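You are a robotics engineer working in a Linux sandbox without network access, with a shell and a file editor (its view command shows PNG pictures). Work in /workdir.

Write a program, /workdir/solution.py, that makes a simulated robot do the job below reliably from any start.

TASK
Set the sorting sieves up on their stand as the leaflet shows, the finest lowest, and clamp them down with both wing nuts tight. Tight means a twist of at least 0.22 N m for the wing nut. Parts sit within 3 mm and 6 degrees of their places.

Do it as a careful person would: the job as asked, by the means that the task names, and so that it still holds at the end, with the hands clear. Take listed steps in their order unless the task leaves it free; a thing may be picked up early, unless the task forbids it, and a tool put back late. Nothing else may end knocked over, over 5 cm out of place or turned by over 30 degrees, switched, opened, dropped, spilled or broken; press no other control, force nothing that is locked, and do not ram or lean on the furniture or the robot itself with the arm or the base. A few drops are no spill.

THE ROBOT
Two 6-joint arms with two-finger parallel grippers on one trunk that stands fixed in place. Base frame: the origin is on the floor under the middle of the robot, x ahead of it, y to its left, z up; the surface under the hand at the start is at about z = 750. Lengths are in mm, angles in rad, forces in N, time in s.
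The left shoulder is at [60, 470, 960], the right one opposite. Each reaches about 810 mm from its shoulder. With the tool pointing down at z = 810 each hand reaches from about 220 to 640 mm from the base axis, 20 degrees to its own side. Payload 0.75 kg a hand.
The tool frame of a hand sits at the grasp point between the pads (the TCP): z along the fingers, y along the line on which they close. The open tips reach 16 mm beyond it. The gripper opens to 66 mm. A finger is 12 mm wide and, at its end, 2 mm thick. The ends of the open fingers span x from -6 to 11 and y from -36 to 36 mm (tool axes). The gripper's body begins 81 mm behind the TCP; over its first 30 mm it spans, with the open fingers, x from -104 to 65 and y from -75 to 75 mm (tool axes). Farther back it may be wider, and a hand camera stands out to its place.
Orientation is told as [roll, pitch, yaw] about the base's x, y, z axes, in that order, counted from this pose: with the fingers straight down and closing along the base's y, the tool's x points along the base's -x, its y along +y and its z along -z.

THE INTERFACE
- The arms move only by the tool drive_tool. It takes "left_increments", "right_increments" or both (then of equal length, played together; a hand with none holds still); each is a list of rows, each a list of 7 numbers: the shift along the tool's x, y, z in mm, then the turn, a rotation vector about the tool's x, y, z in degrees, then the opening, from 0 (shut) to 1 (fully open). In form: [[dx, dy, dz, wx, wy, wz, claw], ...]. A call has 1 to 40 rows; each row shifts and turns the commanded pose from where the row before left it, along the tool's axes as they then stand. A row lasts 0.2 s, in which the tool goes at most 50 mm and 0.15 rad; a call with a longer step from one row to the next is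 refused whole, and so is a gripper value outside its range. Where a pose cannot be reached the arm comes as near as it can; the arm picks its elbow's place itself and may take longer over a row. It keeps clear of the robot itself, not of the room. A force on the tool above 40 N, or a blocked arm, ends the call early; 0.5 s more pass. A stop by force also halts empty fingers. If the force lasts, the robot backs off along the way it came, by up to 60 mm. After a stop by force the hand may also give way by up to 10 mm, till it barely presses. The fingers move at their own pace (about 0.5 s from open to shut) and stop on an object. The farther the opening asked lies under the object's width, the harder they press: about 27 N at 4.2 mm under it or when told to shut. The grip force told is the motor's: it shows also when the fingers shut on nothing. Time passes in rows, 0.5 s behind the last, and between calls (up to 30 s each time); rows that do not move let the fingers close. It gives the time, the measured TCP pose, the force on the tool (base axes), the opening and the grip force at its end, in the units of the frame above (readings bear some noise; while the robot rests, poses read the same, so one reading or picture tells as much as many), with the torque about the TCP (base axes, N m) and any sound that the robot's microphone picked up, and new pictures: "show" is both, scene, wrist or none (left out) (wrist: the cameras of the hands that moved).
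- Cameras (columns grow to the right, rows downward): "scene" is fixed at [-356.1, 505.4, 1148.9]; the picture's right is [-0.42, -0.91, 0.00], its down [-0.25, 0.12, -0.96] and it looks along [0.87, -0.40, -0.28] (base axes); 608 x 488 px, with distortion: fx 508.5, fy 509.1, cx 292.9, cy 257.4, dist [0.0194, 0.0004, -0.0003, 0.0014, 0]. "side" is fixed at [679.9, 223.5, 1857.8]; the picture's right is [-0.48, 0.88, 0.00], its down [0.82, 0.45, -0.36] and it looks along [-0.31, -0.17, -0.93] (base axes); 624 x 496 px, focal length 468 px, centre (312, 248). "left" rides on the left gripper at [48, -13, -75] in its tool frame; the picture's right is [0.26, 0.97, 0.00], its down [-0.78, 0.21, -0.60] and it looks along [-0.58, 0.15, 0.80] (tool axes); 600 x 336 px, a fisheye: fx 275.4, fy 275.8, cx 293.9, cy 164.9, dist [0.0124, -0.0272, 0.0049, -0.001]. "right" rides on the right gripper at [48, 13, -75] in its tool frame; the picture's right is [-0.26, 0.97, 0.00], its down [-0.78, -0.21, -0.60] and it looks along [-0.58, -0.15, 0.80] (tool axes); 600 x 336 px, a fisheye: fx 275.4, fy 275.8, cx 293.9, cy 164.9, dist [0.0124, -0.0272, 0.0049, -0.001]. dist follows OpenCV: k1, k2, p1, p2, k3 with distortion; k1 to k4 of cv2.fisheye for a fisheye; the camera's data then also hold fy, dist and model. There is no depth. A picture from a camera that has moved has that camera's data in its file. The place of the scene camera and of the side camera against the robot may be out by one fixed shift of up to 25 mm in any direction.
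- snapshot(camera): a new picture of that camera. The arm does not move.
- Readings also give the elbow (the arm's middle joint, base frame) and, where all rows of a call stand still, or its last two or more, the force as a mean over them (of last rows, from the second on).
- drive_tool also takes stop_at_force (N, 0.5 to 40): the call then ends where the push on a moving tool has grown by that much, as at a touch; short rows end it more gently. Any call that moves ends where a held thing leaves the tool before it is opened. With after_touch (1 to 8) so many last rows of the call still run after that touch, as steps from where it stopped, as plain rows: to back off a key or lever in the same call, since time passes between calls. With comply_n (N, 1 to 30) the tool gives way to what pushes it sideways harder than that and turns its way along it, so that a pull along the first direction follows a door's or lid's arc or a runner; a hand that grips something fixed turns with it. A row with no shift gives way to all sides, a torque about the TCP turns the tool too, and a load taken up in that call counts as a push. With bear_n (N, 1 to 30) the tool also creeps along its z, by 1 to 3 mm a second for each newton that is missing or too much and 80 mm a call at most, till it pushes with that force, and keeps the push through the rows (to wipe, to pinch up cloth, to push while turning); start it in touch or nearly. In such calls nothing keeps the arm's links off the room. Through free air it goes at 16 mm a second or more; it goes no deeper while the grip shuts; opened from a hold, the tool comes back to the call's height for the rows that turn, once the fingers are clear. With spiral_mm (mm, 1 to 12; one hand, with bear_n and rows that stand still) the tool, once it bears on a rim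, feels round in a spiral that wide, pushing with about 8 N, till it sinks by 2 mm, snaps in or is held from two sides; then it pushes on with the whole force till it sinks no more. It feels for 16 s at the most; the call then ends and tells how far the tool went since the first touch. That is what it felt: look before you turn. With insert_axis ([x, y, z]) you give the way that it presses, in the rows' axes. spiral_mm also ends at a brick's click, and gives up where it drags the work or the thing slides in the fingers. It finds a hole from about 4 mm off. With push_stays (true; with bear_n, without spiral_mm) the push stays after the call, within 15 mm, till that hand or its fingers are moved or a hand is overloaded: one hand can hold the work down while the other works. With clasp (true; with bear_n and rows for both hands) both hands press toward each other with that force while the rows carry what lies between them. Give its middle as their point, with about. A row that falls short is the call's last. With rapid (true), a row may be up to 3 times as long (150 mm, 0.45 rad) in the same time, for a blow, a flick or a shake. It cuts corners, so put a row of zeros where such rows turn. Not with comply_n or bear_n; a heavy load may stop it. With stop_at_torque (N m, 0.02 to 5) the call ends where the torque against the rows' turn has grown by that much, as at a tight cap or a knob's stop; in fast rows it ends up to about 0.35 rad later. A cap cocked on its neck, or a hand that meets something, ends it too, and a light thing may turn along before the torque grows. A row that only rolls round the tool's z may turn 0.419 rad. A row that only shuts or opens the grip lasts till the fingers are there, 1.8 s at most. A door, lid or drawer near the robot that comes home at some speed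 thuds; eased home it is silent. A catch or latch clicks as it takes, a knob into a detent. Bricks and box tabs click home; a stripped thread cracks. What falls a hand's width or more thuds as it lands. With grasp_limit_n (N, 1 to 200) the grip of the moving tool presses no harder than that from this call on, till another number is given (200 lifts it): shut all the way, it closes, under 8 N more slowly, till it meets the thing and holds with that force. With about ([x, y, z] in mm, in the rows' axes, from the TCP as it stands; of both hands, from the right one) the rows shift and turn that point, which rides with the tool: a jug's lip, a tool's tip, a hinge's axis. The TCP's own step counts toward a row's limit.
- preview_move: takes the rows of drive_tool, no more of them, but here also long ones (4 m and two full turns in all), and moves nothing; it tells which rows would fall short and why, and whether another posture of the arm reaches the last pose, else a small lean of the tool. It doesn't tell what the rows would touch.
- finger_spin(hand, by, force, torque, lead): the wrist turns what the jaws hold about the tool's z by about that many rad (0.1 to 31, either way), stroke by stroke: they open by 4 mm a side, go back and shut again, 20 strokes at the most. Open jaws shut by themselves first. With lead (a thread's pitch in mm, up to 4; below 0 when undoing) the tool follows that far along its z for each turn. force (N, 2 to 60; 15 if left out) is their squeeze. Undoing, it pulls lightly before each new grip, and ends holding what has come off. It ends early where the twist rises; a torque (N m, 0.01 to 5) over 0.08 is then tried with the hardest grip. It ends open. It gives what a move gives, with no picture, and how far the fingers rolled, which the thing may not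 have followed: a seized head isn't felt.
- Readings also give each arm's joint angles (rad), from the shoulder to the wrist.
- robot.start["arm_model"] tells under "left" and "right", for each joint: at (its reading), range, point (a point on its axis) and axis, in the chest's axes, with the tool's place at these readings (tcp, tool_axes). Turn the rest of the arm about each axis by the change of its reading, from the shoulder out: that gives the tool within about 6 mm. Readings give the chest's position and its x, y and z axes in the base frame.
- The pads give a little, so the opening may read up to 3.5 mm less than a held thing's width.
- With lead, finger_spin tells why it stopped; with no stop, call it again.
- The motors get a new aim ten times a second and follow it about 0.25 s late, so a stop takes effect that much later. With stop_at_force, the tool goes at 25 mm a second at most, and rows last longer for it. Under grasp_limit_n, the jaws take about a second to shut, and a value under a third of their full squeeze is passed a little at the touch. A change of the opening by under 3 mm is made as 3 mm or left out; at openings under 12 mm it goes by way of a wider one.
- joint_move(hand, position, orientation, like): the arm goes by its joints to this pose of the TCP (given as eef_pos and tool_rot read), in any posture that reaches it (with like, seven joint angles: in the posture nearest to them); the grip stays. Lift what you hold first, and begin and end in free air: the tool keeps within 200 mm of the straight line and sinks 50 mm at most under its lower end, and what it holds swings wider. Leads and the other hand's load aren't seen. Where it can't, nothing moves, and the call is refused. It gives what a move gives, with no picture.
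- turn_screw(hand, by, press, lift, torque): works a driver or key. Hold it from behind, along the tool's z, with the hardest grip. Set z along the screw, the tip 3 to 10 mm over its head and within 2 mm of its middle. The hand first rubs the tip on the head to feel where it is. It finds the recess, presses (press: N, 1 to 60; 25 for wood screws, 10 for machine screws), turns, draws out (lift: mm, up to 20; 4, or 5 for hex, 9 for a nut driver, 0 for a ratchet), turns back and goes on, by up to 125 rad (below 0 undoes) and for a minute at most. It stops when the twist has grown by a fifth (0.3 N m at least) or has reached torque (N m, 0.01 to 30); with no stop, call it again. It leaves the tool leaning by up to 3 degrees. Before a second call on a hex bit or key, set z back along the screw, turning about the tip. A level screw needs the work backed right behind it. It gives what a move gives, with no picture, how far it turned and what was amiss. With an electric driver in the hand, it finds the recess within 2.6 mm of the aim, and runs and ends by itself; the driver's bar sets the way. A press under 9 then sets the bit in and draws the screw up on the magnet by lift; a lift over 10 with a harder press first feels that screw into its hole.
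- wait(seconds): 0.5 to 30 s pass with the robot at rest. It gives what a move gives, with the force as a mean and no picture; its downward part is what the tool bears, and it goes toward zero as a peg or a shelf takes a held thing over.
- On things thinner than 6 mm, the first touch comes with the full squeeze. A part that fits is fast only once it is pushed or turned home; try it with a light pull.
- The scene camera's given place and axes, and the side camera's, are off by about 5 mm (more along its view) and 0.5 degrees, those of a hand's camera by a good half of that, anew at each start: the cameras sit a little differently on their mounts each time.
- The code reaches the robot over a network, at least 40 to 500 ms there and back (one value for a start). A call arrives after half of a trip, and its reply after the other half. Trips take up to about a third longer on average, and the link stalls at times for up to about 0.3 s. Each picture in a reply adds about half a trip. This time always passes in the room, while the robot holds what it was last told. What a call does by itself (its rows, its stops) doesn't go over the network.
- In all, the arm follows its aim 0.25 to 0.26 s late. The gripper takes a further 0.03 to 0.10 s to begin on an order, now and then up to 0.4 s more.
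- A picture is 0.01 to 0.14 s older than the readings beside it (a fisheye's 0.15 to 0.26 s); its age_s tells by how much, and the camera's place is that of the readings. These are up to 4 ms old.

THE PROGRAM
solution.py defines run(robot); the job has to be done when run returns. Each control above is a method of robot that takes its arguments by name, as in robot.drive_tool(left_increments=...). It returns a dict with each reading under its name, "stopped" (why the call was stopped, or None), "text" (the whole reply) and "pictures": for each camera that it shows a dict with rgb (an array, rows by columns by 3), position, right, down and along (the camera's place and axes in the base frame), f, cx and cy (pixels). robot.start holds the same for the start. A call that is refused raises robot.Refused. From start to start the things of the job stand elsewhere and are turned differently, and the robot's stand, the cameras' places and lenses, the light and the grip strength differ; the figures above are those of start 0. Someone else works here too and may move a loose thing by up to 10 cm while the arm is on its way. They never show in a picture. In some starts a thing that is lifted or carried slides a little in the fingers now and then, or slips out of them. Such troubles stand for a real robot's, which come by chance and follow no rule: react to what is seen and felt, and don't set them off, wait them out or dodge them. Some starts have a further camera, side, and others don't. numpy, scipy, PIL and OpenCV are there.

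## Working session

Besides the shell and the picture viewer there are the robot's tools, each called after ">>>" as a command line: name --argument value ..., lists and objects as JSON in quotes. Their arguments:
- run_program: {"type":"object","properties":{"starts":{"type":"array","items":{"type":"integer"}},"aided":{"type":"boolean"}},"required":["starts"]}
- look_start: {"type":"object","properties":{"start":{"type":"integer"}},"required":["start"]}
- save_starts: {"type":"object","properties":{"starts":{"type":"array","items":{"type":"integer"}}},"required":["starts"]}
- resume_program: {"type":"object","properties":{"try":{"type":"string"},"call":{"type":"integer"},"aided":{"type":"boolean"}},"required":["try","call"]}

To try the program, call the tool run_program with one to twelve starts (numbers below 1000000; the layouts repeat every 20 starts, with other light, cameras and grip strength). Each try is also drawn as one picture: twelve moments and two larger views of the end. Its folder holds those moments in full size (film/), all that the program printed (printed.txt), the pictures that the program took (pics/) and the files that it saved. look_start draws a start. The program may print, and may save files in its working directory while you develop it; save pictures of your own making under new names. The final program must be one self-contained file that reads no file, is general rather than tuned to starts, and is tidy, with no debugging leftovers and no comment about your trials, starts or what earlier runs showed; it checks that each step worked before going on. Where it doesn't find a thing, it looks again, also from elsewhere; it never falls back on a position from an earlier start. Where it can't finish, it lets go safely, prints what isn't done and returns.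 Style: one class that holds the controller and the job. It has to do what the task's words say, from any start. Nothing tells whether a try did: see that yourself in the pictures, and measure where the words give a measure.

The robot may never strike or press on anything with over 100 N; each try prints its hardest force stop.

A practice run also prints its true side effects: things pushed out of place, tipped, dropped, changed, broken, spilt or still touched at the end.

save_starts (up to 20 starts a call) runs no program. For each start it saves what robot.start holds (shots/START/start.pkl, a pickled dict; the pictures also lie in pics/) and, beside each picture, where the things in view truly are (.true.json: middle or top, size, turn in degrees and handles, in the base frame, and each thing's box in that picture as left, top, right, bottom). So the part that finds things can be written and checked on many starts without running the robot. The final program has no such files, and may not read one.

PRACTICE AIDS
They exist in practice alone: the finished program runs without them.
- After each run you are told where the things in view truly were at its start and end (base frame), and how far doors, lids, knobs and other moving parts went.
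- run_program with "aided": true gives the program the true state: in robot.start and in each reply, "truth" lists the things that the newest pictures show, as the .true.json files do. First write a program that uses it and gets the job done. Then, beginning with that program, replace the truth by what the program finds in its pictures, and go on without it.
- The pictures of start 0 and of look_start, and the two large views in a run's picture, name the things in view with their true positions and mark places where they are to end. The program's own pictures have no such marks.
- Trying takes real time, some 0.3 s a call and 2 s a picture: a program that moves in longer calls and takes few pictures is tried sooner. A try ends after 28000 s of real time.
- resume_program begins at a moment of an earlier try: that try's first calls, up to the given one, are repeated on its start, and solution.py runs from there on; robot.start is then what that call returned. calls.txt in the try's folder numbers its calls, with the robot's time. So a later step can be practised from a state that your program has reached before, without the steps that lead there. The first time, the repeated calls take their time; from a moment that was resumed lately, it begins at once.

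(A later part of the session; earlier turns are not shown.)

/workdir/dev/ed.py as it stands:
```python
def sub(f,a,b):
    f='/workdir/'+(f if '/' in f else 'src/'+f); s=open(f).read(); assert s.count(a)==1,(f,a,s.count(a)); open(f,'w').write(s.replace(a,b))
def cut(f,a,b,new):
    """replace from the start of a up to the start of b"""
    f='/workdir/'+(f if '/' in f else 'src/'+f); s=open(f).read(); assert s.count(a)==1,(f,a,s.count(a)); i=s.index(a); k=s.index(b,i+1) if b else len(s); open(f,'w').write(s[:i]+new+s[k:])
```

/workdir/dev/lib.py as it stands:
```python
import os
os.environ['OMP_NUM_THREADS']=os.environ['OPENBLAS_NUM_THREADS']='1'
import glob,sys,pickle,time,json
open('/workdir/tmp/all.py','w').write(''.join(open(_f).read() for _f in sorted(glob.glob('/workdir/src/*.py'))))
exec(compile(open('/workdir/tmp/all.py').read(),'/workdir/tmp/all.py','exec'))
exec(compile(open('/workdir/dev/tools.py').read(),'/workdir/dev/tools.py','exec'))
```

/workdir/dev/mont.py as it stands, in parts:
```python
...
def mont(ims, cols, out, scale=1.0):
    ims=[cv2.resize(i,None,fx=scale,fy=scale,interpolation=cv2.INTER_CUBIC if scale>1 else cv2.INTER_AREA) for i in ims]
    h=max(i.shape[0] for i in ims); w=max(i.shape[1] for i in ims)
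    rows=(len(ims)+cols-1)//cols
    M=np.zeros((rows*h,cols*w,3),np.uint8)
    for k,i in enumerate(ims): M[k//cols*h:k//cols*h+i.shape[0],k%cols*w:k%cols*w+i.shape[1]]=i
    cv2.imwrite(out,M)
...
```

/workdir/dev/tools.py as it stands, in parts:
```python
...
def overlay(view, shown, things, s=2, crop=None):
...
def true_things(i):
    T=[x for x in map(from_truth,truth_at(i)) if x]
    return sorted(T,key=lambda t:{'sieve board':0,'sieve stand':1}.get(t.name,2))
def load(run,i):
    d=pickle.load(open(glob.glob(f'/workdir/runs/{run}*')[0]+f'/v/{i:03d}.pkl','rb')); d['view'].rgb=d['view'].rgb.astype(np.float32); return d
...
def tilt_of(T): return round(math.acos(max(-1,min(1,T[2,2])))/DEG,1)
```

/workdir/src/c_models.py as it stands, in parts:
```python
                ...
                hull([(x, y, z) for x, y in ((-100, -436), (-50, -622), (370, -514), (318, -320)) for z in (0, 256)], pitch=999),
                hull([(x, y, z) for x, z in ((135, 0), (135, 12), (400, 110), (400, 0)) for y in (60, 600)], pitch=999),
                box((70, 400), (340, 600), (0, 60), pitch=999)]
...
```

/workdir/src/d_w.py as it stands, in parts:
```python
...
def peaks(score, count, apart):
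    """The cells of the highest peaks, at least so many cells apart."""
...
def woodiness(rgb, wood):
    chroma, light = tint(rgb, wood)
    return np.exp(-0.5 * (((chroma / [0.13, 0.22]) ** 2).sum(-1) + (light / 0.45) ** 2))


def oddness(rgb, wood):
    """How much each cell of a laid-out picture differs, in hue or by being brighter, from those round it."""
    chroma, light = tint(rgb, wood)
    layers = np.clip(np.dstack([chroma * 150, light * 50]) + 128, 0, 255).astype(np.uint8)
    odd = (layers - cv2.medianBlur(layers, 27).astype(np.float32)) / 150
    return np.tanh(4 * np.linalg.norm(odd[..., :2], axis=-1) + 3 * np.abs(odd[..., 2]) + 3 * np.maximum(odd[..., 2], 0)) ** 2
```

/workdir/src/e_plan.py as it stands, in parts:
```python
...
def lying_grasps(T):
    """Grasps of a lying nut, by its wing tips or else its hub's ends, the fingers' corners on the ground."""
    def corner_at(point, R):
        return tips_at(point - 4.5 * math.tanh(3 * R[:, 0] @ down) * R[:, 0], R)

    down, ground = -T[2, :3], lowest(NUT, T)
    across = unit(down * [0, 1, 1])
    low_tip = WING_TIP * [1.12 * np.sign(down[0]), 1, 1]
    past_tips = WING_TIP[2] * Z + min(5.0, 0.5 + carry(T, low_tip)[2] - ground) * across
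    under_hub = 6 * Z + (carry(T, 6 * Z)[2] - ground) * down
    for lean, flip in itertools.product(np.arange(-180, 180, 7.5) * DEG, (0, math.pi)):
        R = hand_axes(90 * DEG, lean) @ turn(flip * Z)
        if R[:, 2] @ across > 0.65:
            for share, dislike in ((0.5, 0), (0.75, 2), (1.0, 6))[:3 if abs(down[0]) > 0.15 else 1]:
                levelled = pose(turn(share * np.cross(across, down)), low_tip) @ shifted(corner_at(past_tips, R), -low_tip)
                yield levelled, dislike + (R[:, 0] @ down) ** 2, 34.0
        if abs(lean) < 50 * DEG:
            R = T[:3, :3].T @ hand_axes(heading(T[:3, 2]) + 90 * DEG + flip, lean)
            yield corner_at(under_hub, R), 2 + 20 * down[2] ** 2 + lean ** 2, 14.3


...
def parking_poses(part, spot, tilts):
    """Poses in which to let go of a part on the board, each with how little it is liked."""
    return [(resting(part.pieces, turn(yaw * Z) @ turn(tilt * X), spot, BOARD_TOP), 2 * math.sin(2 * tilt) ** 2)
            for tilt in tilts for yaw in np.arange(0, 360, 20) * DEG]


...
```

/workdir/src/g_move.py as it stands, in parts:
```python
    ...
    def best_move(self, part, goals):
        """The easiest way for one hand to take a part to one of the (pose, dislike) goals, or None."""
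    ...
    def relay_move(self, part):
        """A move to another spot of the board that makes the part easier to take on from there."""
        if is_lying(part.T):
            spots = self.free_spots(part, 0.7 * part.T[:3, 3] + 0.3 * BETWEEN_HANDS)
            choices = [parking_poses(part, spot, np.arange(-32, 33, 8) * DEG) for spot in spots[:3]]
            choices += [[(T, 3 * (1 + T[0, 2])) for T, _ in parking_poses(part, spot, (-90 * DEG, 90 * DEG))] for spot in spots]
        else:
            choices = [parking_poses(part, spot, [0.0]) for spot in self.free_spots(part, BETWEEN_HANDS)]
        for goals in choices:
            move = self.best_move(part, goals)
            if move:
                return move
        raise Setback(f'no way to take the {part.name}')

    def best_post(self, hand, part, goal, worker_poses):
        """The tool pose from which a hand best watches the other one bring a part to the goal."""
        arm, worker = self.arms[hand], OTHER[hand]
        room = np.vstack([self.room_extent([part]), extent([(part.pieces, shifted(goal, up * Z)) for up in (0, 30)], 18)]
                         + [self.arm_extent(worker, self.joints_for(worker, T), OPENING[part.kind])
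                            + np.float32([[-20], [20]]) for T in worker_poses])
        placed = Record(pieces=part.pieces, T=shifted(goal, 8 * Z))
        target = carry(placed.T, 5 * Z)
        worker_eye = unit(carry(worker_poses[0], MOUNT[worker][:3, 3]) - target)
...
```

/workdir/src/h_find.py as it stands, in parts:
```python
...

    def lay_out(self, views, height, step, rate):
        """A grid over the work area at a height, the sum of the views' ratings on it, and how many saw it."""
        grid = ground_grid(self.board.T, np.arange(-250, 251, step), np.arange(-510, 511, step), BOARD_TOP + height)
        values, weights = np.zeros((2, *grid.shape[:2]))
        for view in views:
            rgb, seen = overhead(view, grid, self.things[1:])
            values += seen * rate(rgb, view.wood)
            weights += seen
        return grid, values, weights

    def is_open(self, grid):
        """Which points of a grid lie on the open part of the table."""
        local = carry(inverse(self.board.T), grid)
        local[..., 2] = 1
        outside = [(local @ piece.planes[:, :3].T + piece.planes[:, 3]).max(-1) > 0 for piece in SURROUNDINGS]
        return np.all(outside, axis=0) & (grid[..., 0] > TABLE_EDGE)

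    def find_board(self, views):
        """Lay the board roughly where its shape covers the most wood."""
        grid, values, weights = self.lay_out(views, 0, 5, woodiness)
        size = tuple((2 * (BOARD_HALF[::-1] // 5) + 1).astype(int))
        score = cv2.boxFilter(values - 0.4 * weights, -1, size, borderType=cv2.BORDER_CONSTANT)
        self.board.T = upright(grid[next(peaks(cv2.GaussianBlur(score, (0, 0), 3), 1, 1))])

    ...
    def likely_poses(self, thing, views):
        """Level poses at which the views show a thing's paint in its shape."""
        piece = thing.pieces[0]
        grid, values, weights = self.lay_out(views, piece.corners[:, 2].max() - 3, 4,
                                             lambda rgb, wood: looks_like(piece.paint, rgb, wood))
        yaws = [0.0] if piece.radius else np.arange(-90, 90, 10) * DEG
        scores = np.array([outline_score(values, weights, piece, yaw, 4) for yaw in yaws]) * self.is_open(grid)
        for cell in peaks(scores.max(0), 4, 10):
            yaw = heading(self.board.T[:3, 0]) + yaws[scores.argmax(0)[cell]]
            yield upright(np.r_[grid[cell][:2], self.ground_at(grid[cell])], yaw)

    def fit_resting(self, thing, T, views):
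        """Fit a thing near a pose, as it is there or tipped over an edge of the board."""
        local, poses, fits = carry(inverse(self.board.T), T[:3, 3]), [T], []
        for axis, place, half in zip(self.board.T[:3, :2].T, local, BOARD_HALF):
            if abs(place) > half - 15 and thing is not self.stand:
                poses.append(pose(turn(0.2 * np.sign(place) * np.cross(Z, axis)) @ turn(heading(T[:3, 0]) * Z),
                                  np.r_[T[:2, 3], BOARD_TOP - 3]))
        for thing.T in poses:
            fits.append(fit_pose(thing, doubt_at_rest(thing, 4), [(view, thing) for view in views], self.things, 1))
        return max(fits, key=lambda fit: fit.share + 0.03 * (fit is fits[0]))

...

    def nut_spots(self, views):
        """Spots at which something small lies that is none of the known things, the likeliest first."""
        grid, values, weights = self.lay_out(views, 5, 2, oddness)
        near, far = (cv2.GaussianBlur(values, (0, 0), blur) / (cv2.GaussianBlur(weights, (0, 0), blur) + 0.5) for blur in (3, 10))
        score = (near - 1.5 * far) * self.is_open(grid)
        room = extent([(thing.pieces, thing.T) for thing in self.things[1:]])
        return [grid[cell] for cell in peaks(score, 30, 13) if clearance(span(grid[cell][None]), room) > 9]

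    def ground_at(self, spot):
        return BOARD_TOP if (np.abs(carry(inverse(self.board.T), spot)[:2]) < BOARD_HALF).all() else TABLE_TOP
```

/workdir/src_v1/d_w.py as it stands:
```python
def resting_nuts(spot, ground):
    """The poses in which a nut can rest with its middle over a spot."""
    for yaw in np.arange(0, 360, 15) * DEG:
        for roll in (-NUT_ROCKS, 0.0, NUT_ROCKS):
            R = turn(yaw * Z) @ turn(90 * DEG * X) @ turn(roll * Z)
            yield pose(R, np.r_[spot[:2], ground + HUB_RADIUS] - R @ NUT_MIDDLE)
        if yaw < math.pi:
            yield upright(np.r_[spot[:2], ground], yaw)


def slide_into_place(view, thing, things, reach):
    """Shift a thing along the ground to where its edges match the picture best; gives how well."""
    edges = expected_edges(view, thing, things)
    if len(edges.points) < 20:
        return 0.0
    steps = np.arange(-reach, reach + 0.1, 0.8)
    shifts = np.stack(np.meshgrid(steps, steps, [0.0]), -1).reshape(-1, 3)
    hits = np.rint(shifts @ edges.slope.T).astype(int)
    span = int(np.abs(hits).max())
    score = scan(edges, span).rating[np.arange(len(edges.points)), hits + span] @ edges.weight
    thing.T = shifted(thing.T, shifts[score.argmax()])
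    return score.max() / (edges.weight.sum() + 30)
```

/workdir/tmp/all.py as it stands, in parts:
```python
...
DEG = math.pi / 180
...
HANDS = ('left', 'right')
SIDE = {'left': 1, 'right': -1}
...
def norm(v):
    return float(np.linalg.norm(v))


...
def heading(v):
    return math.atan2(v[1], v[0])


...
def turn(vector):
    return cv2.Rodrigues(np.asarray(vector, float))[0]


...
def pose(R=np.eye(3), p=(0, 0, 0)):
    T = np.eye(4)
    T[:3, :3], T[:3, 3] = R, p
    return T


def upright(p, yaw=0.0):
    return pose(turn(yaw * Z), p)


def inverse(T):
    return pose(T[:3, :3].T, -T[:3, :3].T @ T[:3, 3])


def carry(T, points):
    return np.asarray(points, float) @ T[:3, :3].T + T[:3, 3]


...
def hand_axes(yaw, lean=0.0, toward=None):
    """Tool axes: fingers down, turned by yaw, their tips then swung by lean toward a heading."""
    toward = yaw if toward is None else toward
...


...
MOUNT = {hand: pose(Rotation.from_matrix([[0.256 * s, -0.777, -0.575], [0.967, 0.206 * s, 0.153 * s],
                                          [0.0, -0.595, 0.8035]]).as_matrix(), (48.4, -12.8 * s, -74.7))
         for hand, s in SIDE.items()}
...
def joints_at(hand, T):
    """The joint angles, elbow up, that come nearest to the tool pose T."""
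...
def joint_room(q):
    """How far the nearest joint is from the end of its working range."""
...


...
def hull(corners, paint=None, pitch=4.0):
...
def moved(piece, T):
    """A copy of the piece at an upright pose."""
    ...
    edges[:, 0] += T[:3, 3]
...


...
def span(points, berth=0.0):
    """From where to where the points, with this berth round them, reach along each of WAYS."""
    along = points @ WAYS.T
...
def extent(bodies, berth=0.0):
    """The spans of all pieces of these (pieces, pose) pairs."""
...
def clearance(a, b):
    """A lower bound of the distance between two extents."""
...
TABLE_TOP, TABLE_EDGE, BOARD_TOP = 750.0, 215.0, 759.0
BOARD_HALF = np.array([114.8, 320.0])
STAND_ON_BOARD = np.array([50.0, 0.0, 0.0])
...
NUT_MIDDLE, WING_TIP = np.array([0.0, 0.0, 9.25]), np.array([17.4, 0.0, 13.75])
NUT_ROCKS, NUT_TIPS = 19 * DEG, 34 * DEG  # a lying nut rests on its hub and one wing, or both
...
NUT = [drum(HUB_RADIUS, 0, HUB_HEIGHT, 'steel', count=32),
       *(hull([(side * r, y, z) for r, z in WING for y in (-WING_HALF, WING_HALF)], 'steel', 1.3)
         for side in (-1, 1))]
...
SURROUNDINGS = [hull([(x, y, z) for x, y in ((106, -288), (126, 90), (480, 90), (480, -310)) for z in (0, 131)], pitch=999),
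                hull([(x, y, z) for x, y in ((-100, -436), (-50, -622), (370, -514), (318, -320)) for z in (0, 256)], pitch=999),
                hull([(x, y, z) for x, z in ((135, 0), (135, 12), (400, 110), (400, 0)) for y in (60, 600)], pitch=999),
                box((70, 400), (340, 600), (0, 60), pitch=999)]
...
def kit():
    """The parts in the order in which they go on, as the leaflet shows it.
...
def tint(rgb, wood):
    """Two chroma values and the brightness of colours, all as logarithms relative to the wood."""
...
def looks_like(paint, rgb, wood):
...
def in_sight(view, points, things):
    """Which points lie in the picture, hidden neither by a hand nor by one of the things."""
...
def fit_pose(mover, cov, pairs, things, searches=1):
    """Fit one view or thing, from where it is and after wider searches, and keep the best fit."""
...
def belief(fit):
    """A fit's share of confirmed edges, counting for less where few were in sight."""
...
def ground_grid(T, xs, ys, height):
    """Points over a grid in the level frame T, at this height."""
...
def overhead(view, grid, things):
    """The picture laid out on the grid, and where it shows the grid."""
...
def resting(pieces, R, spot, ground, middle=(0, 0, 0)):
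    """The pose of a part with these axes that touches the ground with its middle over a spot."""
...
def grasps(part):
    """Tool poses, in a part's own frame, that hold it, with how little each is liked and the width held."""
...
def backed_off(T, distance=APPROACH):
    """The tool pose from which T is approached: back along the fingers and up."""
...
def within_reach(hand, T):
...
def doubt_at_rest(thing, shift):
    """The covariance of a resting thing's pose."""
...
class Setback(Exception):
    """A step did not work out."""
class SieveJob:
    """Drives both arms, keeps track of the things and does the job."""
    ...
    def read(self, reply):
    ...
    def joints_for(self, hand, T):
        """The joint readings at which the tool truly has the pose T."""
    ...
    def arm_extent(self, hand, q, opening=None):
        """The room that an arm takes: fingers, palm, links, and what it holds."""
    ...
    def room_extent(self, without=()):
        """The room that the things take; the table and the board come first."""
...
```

View /workdir/tmp/m.png

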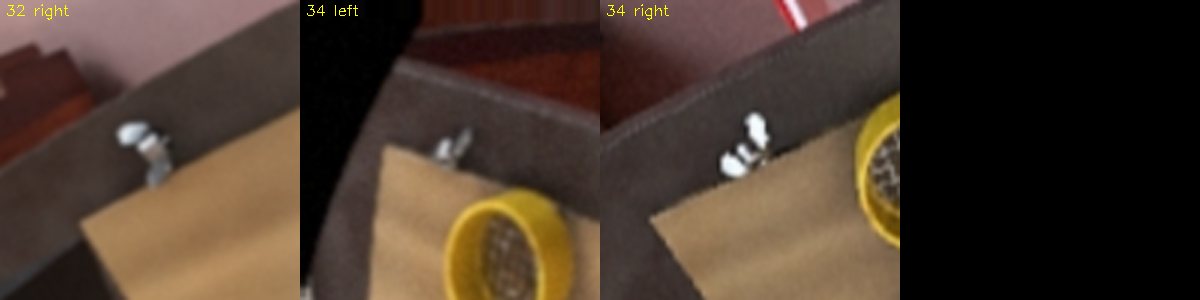

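```bash
cd /workdir; cat > tmp/cover.py <<'E'
exec(open('/workdir/dev/lib.py').read())
views,things,arms,off=pickle.load(open(f'/workdir/tmp/find21.pkl','rb')); d=pickle.load(open(f'/workdir/runs/032_start21/survey.pkl','rb'))
j=SieveJob(Record(start=d[0][1])); j.things.append(j.stand)
boards=[(425,-20),(525,80),(525,-120),(375,-120),(375,60)]
def setb(b): j.board.T=upright((*b,759)); j.stand.T=j.board.T@pose(p=STAND_ON_BOARD)
xs,ys=np.arange(-190,131,20),np.arange(-450,451,20)
V={h:Record(**vars([v for v in views if v.hand==h][0])) for h in HANDS}
for v in V.values(): v.hands=[(a,b,3) for a,b,c in v.hands[:2]]
def T_of(h,c):
    s=SIDE[h]; x,y,z,yaw,lean,to=c; return pose(hand_axes(s*yaw*DEG,lean*DEG,s*to*DEG),j.board.T[:3,3]+(x,s*y,z-759))
def cover(c):
    setb((450,0)); G=ground_grid(j.board.T,xs,ys,764).reshape(-1,3); tot=0
    for h in HANDS:
        V[h].T=T_of(h,c)@MOUNT[h]; tot=tot+in_sight(V[h],G,[])*np.clip(330/np.linalg.norm(G-V[h].T[:3,3],axis=1),0,1)**2
    return tot.reshape(len(xs),len(ys))
rooms={}
for b in boards: setb(b); rooms[b]=j.room_extent()
def ok(c):
    m=1e9
    for b in boards:
        setb(b); E=[]
        for h in HANDS:
            T=T_of(h,c); q=joints_at(h,T)
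            if joint_room(q)<0.08: return False
            E.append(j.arm_extent(h,q,66)); m=min(m,clearance(E[-1],rooms[b]))
        m=min(m,clearance(*E)-20)
        if m<25: return False
    return m
P2=(-100,180,965,-60,15,-45); P3=(-90,170,965,65,22,-60); print(ok(P2),ok(P3))
have=cover(P2)+cover(P3); rng=np.random.default_rng(0)
C=[(rng.choice([-200,-170,-140,-110,-80,-50]),rng.choice([150,180,210,240,270,300]),rng.choice([960,990,1020,1050]),rng.choice(np.arange(-120,121,15)),rng.choice([0,10,20,30]),rng.choice(np.arange(-180,180,45))) for _ in range(3000)]
C=[(c,cover(c)) for c in C if ok(c)]; print(len(C))
f=lambda a:(1-np.exp(-1.5*a)).mean()
best=max(((f(have+a[1]+b[1]),a,b) for a in sorted(C,key=lambda x:-f(have+x[1]))[:40] for b in C),key=lambda t:t[0])
one=max(C,key=lambda x:f(have+x[1])); print(f(have),f(have+one[1]),np.array(one[0]),best[0],np.array(best[1][0]),np.array(best[2][0]))
for A in (have+one[1],have+best[1][1]+best[2][1]): print('\n'.join(''.join(str(min(9,int(2*v+.5))) for v in r[23:]) for r in A)); print()
E
timeout 500 python3 tmp/cover.py
```

```text
80.0 80.0
1947
0.716857584252693 0.9105690363363722 [-200  150 1020  -15   20  -45] 0.9691697612179752 [ -50  240  960    0   30 -135] [-170  300  960  -75    0 -180]
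44222222233333322222220
42335335555333222222222
55557755555332222222222
55557755553332222222222
35557775555222444443333
33557777554444444433333
35577776644444444433333
43356666664444444333333
65555555555544444333333
54466655555553333333332
55666666654455533322222
55666666665554453322222
55766664665544443422222
46655644444444444434222
46665533332444444333322
45665523332244433333311
55555323332223333333311

66444455555554442222222
64446455577554444222222
44468877777554444422332
77779977775555555533332
57779997777555777764444
55779999777777777766444
57799999977777777766644
77777999997775555544664
55777999999753555544444
55577999997775555444444
55777999977777954444444
55779999777777864444443
44668895777777885533333
46668855557777886555332
46667755555766877555533
45556635555566777755433
55566434444446776644432
```

```bash
cd /workdir; cat > tmp/ed1.py <<'E'
exec(open('/workdir/dev/ed.py').read())
f='src/h_find.py'
cut('src/d_w.py',"def oddness(",None,'''def local_mean(values, weights, blur):
    return cv2.GaussianBlur(values, (0, 0), blur) / (cv2.GaussianBlur(weights, (0, 0), blur) + 1e-3)


def oddness(rgb, wood, zone):
    """How much each cell in a zone of a laid-out picture differs, in hue or by being brighter, from those round it."""
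    layers, weights = np.dstack(tint(rgb, wood)), np.dstack([zone] * 3).astype(float)
    for _ in range(2):
        off = layers - local_mean(layers * weights, weights, 10)
        odd = np.tanh(4 * np.linalg.norm(off[..., :2], axis=-1) + np.abs(off[..., 2]) + np.maximum(off[..., 2], 0)) ** 2
        weights *= 1.1 - odd[..., None]
    return odd * zone


''')
cut(f,"    def lay_out(","    def is_open",'''    def lay_out(self, views, height, step, rate):
        """A grid over the work area at a height, the sum of the views' ratings on it, and how many saw it."""
        grid = ground_grid(self.board.T, np.arange(-250, 251, step), np.arange(-510, 511, step), BOARD_TOP + height)
        values, weights = np.zeros((2, *grid.shape[:2]))
        for view in views:
            rgb, seen = overhead(view, grid, self.things[1:])
            values += seen * rate(Record(rgb=rgb, wood=view.wood, seen=seen, grid=grid, eye=view.T[:3, 3]))
            weights += seen
        return grid, values, weights

    def board_margin(self, points):
        """How far inside the board's edge these points lie."""
        return (BOARD_HALF - np.abs(carry(inverse(self.board.T), points)[..., :2])).min(-1)

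    def grounds_near(self, spot):
        """The heights at which a thing seen near a spot may rest."""
        margin = self.board_margin(spot)
        return [BOARD_TOP] * int(margin > -15) + [TABLE_TOP] * int(margin < 3)

''')
sub(f,"self.lay_out(views, 0, 5, woodiness)","self.lay_out(views, 0, 5, lambda laid: woodiness(laid.rgb, laid.wood))")
sub(f,"lambda rgb, wood: looks_like(piece.paint, rgb, wood)","lambda laid: looks_like(piece.paint, laid.rgb, laid.wood)")
sub(f,"""yaw = heading(self.board.T[:3, 0]) + yaws[scores.argmax(0)[cell]]
            yield upright(np.r_[grid[cell][:2], self.ground_at(grid[cell])], yaw)""","yield upright(grid[cell], heading(self.board.T[:3, 0]) + yaws[scores.argmax(0)[cell]])")
cut(f,"    def fit_resting(","    def nut_spots",'''    def ways_to_rest(self, T):
        """The poses near this one in which a thing may rest: level, or tipped over an edge of the board."""
        spot, R = T[:2, 3], turn(heading(T[:3, 0]) * Z)
        poses = [pose(R, np.r_[spot, ground]) for ground in self.grounds_near(T[:3, 3])]
        for axis, place, half in zip(self.board.T[:3, :2].T, carry(inverse(self.board.T), T[:3, 3]), BOARD_HALF):
            if -15 < abs(place) - half < 55:
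                poses.append(pose(turn(0.2 * np.sign(place) * np.cross(Z, axis)) @ R, np.r_[spot, BOARD_TOP - 3]))
        return poses

    def find(self, thing, views, guesses=()):
        """Find a thing in the views, at one of the guessed poses or anywhere; tells whether it did."""
        self.things = [one for one in self.things if one is not thing]
        groups, fits = [guesses] + [self.ways_to_rest(T) for T in self.likely_poses(thing, views)], []
        pairs = [(view, thing) for view in views]
        for poses in groups:
            if not any(belief(fit) > 0.6 for fit in fits):
                for thing.T in poses:
                    fits.append(fit_pose(thing, doubt_at_rest(thing, 4), pairs, self.things + [thing], 2))
        best = max(fits, key=lambda fit: belief(fit) + 0.02 * (fit.T[2, 2] > 0.999))
        thing.T = best.T
        if belief(best) > 0.42:
            self.things.append(thing)
        return belief(best) > 0.42

''')
cut(f,"    def nut_spots",None,'''    def nut_spots(self, views):
        """Spots at which something small lies that is none of the known things, the likeliest first."""
        def rate(laid):
            margin = self.board_margin(laid.eye + (laid.grid - laid.eye) * (1 + 5 / (laid.eye[2] - BOARD_TOP)))
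            return sum(oddness(laid.rgb, laid.wood, laid.seen & zone) for zone in (margin > 3, margin < -3))

        grid, values, weights = self.lay_out(views, 4, 2, rate)
        score = (local_mean(values, weights + 0.5, 3.5) - 1.5 * local_mean(values, weights + 0.5, 12)) * self.is_open(grid)
        room = extent([(thing.pieces, thing.T) for thing in self.things[1:]])
        return [grid[cell] for cell in peaks(score, 12, 13) if clearance(span(grid[cell][None]), room) > 6]
''')
E
python3 tmp/ed1.py
(python3 tmp/t_find.py "[21,22,24,27,30]" > tmp/o1 2>&1 & python3 tmp/t_find.py "[32,33,34,35,36]" > tmp/o2 2>&1; wait); cat tmp/o1 tmp/o2 | grep -v board
```

```text
    fine 0.3 0/0 0.92 | medi 0.5 0/0 0.92 | coar 0.6 0/0 0.87 | clam 0.2 0/0 0.90 | catc 0.3 0/0 0.89 | siev 1.9 13/14 0.86 nuts [(5, 1), (5, 0)] 8s
    fine 0.6 0/0 0.89 | medi 2.4 12/15 0.89 | coar 0.5 0/0 0.87 | clam 0.8 0/0 0.83 | catc 0.5 0/0 0.89 | siev 1.5 10/10 0.86 nuts [(5, 1), (0, 0)] 10s
    fine 0.3 0/0 0.92 | medi 0.8 0/0 0.92 | coar 0.4 0/0 0.86 | clam 0.7 0/0 0.81 | catc 0.6 0/0 0.84 | siev 0.6 0/0 0.82 nuts [(13, 0), (5, 1)] 8s
    fine 1.0 0/0 0.92 | medi 0.3 0/0 0.91 | coar 0.8 0/0 0.83 | clam 1.4 10/0 0.78 | catc 0.3 0/0 0.71 | siev 3.0 14/16 0.87 nuts [(4, 0), (6, 1)] 13s
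    fine 1.5 13/14 0.92 | medi 0.7 0/0 0.92 | coar 0.5 0/0 0.91 | clam 0.6 0/0 0.86 | catc 0.4 0/0 0.90 | siev 2.5 12/12 0.83 nuts [(6, 0), (5, 1)] 9s
    fine 0.9 0/0 0.91 | medi 0.6 0/0 0.90 | coar 0.5 0/0 0.83 | clam 0.6 0/0 0.75 | catc 0.4 0/0 0.83 | siev 3.2 13/14 0.87 nuts [(4, 1), (6, 0)] 8s
    fine 0.5 0/0 0.90 | medi 0.5 0/0 0.88 | coar 0.6 0/0 0.88 | clam 0.7 0/0 0.82 | catc 0.5 0/0 0.89 | siev 1.8 14/15 0.93 nuts [(3, 0), (4, 1)] 8s
    fine 0.4 0/0 0.92 | medi 0.7 0/0 0.93 | coar 0.5 0/0 0.85 | clam 0.6 0/0 0.69 | catc 0.5 0/0 0.84 | siev 1.4 8/8 0.83 nuts [(2, 0), (2, 1)] 8s
    fine 0.2 0/0 0.92 | medi 1.6 12/14 0.88 | coar 0.5 0/0 0.84 | clam 0.8 0/0 0.83 | catc 0.5 0/0 0.85 | siev 1.1 9/9 0.88 nuts [(2, 1), (1, 0)] 8s
    fine 0.4 0/0 0.91 | medi 0.5 0/0 0.84 | coar 0.7 0/0 0.76 | clam 0.5 0/0 0.67 | catc 0.3 0/0 0.81 | siev 5.4 7/0 0.80 nuts [(127, 0), (4, 0)] 12s
```

```bash
cd /workdir
python3 - <<'E'
exec(open('/workdir/dev/ed.py').read())
sub('src/h_find.py',"""        best = max(fits, key=lambda fit: belief(fit) + 0.02 * (fit.T[2, 2] > 0.999))
""","""        best = max(fits, key=lambda fit: belief(fit) - norm(fit.T[:2, 2]) * (0.8 if self.board_margin(fit.T[:3, 3]) > 4 else 0.1))
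""")
E
cat tmp/t_nut.py
```

```text
exec(open('/workdir/dev/lib.py').read())
for i in eval(sys.argv[1]):
    st=pickle.load(open(f'/workdir/shots/{i}/start.pkl','rb'))
    j=SieveJob(Record(start=st,snapshot=lambda camera:st)); j.things=true_things(i); j.board,j.stand=j.things[:2]; j.nuts={}
    K={p.name:p for p in kit()}
    for p in j.things[2:]:
        vars(p).update(vars(K[p.name]))
        if p.kind!='nut': j.stand.pieces=j.stand.pieces+[moved(x,upright([0,0,p.height])) for x in p.pieces]
    j.things=j.things[:2]+[p for p in j.things[2:] if p.kind=='nut']
    print('start',i,j.stand.T[:2,3])
    for p in j.things[2:]:
        T0=p.T; t=p.truth
        for f in (0,math.pi):
          for rock in (-1,1):
            p.T=resting(NUT,turn((t['yaw']*DEG+f)*Z)@turn(90*DEG*X)@turn(rock*NUT_ROCKS*Z),t['centre'],759 if t['foot_top_z'][0]>755 else 750,NUT_MIDDLE); t0=time.time()
            try: m=j.relay_move(p); print('  ',t['centre'][:2],round(heading(p.T[:3,2])/DEG),m.hand,'eff %.2f'%m.effort,'lean %.0f %.0f'%(180-tilt_of(m.start@m.grasp),180-tilt_of(m.goal@m.grasp)),m.goal[:2,3].round(),tilt_of(m.goal),'%.1fs'%(time.time()-t0))
            except Setback as e: print('  ',t['centre'][:2],round(heading(p.T[:3,2])/DEG),'NONE')
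        p.T=T0
```

```bash
cd /workdir; cat > tmp/t_nut2.py <<'E'
exec(open('/workdir/tmp/t_nut.py').read().split("for i in")[0])
for i,c in ((2,(498,-176)),(4,(639,202)),(17,(498,-196))):
    st=pickle.load(open(f'/workdir/shots/{i}/start.pkl','rb'))
    j=SieveJob(Record(start=st,snapshot=lambda camera:st)); j.things=true_things(i); j.board,j.stand=j.things[:2]; j.nuts={}
    K={p.name:p for p in kit()}
    for p in j.things[2:]:
        vars(p).update(vars(K[p.name]))
        if p.kind!='nut': j.stand.pieces=j.stand.pieces+[moved(x,upright([0,0,p.height])) for x in p.pieces]
    j.things=j.things[:2]+[p for p in j.things[2:] if p.kind=='nut']
    p=min(j.things[2:],key=lambda p:norm(p.T[:2,3]-c)); t=p.truth; room=j.room_extent([p]); print(i,np.array(t['centre'])-j.board.T[:3,3],t['yaw'])
    for f in (0,math.pi):
        p.T=resting(NUT,turn((t['yaw']*DEG+f)*Z)@turn(90*DEG*X)@turn(NUT_ROCKS*Z),t['centre'],759,NUT_MIDDLE)
        for w0 in (34.0,14.3):
            L=[]
            for h in HANDS:
                for G,d,w in grasps(p):
                    T=p.T@G
                    if w==w0 and within_reach(h,T):
                        q=j.joints_for(h,T); qb=j.joints_for(h,backed_off(T)); a=j.arm_extent(h,q,42); C=np.maximum(a[:,None,0]-room[2:,1],room[2:,0]-a[:,None,1]).max(2)
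                        if joint_room(q)>0: L.append((round(float(min(C.min(),clearance(a[6:],room[:2]))),1),h,tuple(map(int,np.unravel_index(C.argmin(),C.shape))),round(180-tilt_of(T)),round(d,1),round(joint_room(qb),2)))
            print('   wings to',round(heading(p.T[:3,2])/DEG),w0,len(L),sorted(L)[-2:])
E
python3 tmp/t_nut2.py; cat > tmp/v5.py <<'E'
exec(open('/workdir/dev/lib.py').read())
ims=[]
for s,c in ((22,(498,-176,766)),(24,(639,202,766))):
    views,things,arms,off=pickle.load(open(f'/workdir/tmp/find{s}.pkl','rb')); n=c+off
    S=Record(pieces=[hull(SURROUNDINGS[0].corners,'x',10)],T=things[0].T)
    for v in views[:4]:
        if in_sight(v,n[None],things[1:])[0]: ims.append(overlay(v,[S],[],2,(n,130)))
mont(ims,2,'/workdir/tmp/m.png')
E
python3 tmp/v5.py
```

```text
2 [  73. -156.    7.] 37.0
   wings to -53 34.0 78 [(-5.0, 'right', (6, 0), 31, np.float64(0.2), 0.46), (-4.6, 'right', (6, 7), 38, np.float64(0.3), 0.42)]
   wings to -53 14.3 6 [(-15.8, 'right', (6, 0), 15, np.float64(2.1), 0.47), (-5.9, 'right', (6, 0), 22, np.float64(2.2), 0.25)]
   wings to 127 34.0 78 [(-18.1, 'right', (9, 20), 30, np.float64(6.2), 0.36), (-18.1, 'right', (9, 20), 38, np.float64(6.3), 0.31)]
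   wings to 127 14.3 6 [(-19.7, 'right', (6, 0), 15, np.float64(2.1), 0.47), (-9.8, 'right', (6, 0), 22, np.float64(2.2), 0.25)]
4 [114. 172.   7.] 57.0
   wings to -33 34.0 16 [(-1.7, 'left', (3, 2), 38, np.float64(2.3), 0.07), (-0.8, 'left', (3, 2), 38, np.float64(0.3), 0.06)]
   wings to -33 14.3 0 []
   wings to 147 34.0 25 [(6.7, 'left', (3, 2), 38, np.float64(6.3), 0.08), (6.9, 'left', (3, 2), 46, np.float64(0.4), 0.05)]
   wings to 147 14.3 0 []
17 [  73. -126.    7.] -68.0
   wings to -158 34.0 42 [(15.4, 'right', (7, 0), 31, np.float64(0.2), 0.16), (18.5, 'right', (0, 5), 38, np.float64(0.3), 0.06)]
   wings to -158 14.3 26 [(-39.0, 'right', (6, 0), 0, np.float64(2.0), 0.45), (-39.0, 'right', (6, 0), 0, np.float64(2.0), 0.45)]
   wings to 22 34.0 21 [(-2.3, 'right', (6, 20), 23, np.float64(2.1), 0.22), (1.4, 'right', (8, 0), 22, np.float64(6.1), 0.25)]
   wings to 22 14.3 26 [(-38.8, 'right', (6, 0), 15, np.float64(2.1), 0.42), (-37.2, 'right', (9, 20), 22, np.float64(2.2), 0.38)]
```

View /workdir/tmp/m.png

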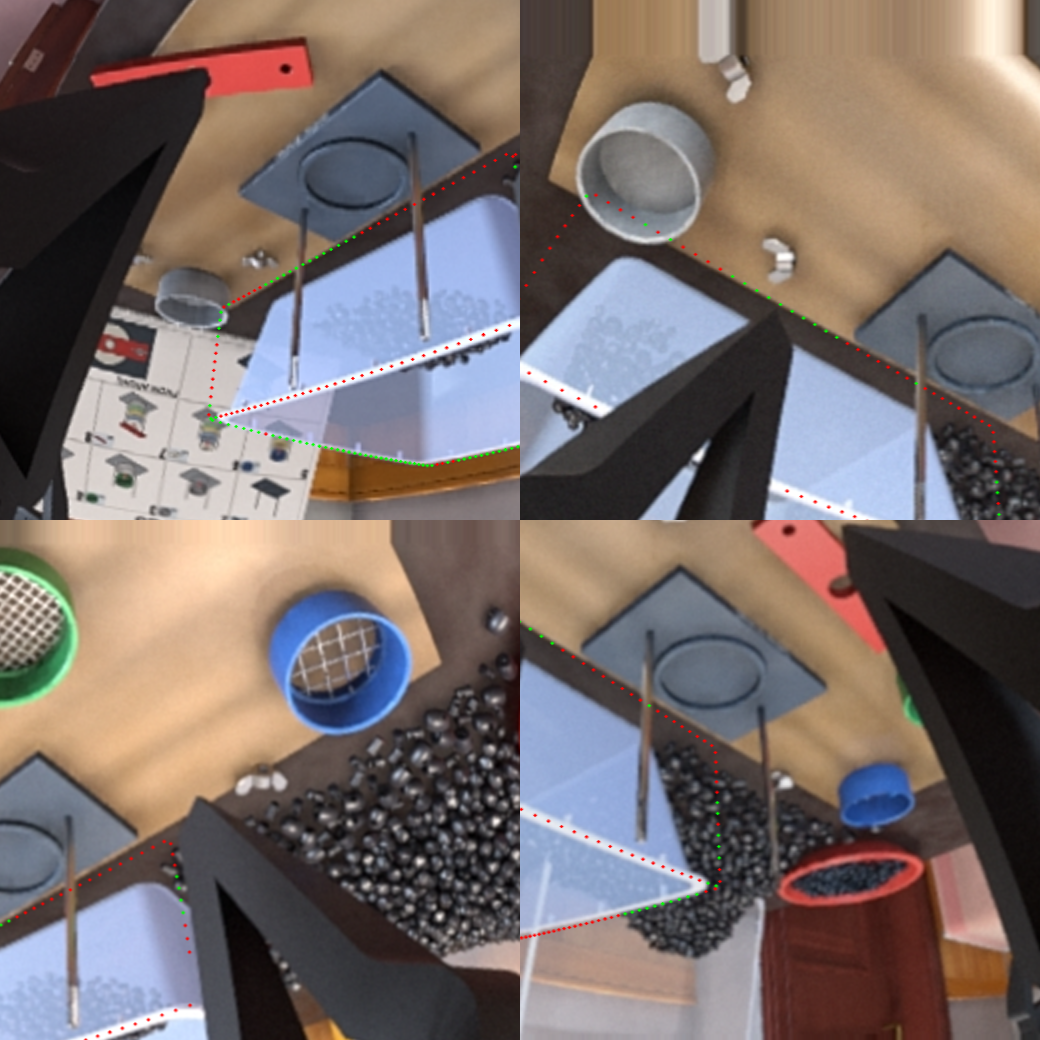

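```bash
cd /workdir; cat > tmp/ed1.py <<'E'
exec(open('/workdir/dev/ed.py').read())
sub('src/e_plan.py',"""        if abs(lean) < 50 * DEG:
            R = T[:3, :3].T @ hand_axes(heading(T[:3, 2]) + 90 * DEG + flip, lean)
            yield corner_at(under_hub, R), 2 + 20 * down[2] ** 2 + lean ** 2, 14.3
""","""        for skew in np.arange(-30, 31, 15) * DEG if abs(lean) < 50 * DEG else ():
            R = T[:3, :3].T @ hand_axes(heading(T[:3, 2]) + 90 * DEG + flip + skew, lean)
            yield corner_at(under_hub, R), 1 + 20 * down[2] ** 2 + lean ** 2 + 8 * skew ** 2, 14.3
""")
sub('src/c_models.py',"((135, 0), (135, 12), (400, 110), (400, 0))","((142, 0), (142, 6), (400, 110), (400, 0))")
cut('src/g_move.py',"        for goals in choices:","    def best_post",'''        moves = []
        for goals in choices:
            if not any(move.effort < 4.5 for move in moves):
                moves += filter(None, [self.best_move(part, goals)])
        if not moves:
            raise Setback(f'no way to take the {part.name}')
        return min(moves, key=lambda move: move.effort)

''')
sub('src/g_move.py',"[[(T, 3 * (1 + T[0, 2])) for T, _ in parking_poses(part, spot, (-90 * DEG, 90 * DEG))] for spot in spots]","[[(T, 4 + 3 * T[0, 2]) for T, _ in parking_poses(part, spot, (-90 * DEG, 90 * DEG))] for spot in spots[:3]]")
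E
python3 tmp/ed1.py; sed -i "s/m.goal\[:2,3\].round(),tilt_of(m.goal),/m.width,m.goal[:2,3].round(),tilt_of(m.goal),/" tmp/t_nut.py; (timeout 400 python3 tmp/t_nut.py "[2,17]" > tmp/o1 2>&1 & timeout 400 python3 tmp/t_nut.py "[4]" > tmp/o2 2>&1; wait); cat tmp/o1 tmp/o2
```

```text
start 2 [475. -20.]
   [498.0, -176.0] -53 right eff 4.35 lean 22 41 14.3 [ 389. -156.] 90.0 1.2s
   [498.0, -176.0] -53 right eff 3.74 lean 22 6 14.3 [ 389. -156.] 90.0 1.4s
   [498.0, -176.0] 127 right eff 3.97 lean 22 6 14.3 [ 404. -156.] 90.0 1.6s
   [498.0, -176.0] 127 right eff 4.19 lean 22 41 14.3 [ 404. -156.] 90.0 1.9s
   [405.0, -264.0] -25 right eff 1.70 lean 24 44 34.0 [ 389. -186.] 24.0 0.8s
   [405.0, -264.0] -25 right eff 1.56 lean 24 44 34.0 [ 389. -186.] 24.0 0.8s
   [405.0, -264.0] 155 right eff 1.06 lean 38 45 34.0 [ 404. -186.] 8.0 0.8s
   [405.0, -264.0] 155 right eff 0.76 lean 38 45 34.0 [ 404. -186.] 8.0 0.7s
start 17 [475. -70.]
   [498.0, -196.0] -158 right eff 4.81 lean 23 26 34.0 [ 359. -131.] 90.0 0.9s
   [498.0, -196.0] -158 right eff 1.55 lean 31 52 34.0 [ 464. -221.] 8.0 0.2s
   [498.0, -196.0] 22 right eff 4.33 lean 38 38 34.0 [ 389. -206.] 90.0 1.0s
   [498.0, -196.0] 22 NONE
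   [332.0, -351.0] 65 right eff 0.67 lean 38 52 34.0 [ 359. -251.] 0.0 0.5s
   [332.0, -351.0] 65 right eff 0.66 lean 38 52 34.0 [ 359. -251.] 0.0 0.7s
   [332.0, -351.0] -115 right eff 2.22 lean 18 44 34.0 [ 359. -236.] 32.0 1.3s
   [332.0, -351.0] -115 right eff 3.00 lean 10 58 34.0 [ 359. -236.] 32.0 1.8s
start 4 [575.  30.]
   [639.0, 202.0] -33 left eff 3.15 lean 24 24 34.0 [549. 179.] 90.0 1.1s
   [639.0, 202.0] -33 left eff 3.34 lean 18 18 34.0 [489. 164.] 90.0 1.0s
   [639.0, 202.0] 147 left eff 1.56 lean 31 44 34.0 [564. 179.] 16.0 0.2s
   [639.0, 202.0] 147 left eff 1.23 lean 31 52 34.0 [564. 179.] 8.0 0.3s
   [498.0, -92.0] 172 right eff 0.84 lean 38 52 34.0 [459. -61.] 0.0 0.5s
   [498.0, -92.0] 172 right eff 0.76 lean 38 52 34.0 [459. -61.] 0.0 0.3s
   [498.0, -92.0] -8 right eff 3.78 lean 8 26 14.3 [459. -61.] 90.0 5.1s
   [498.0, -92.0] -8 right eff 2.55 lean 10 58 34.0 [459. -61.] 32.0 0.7s
```

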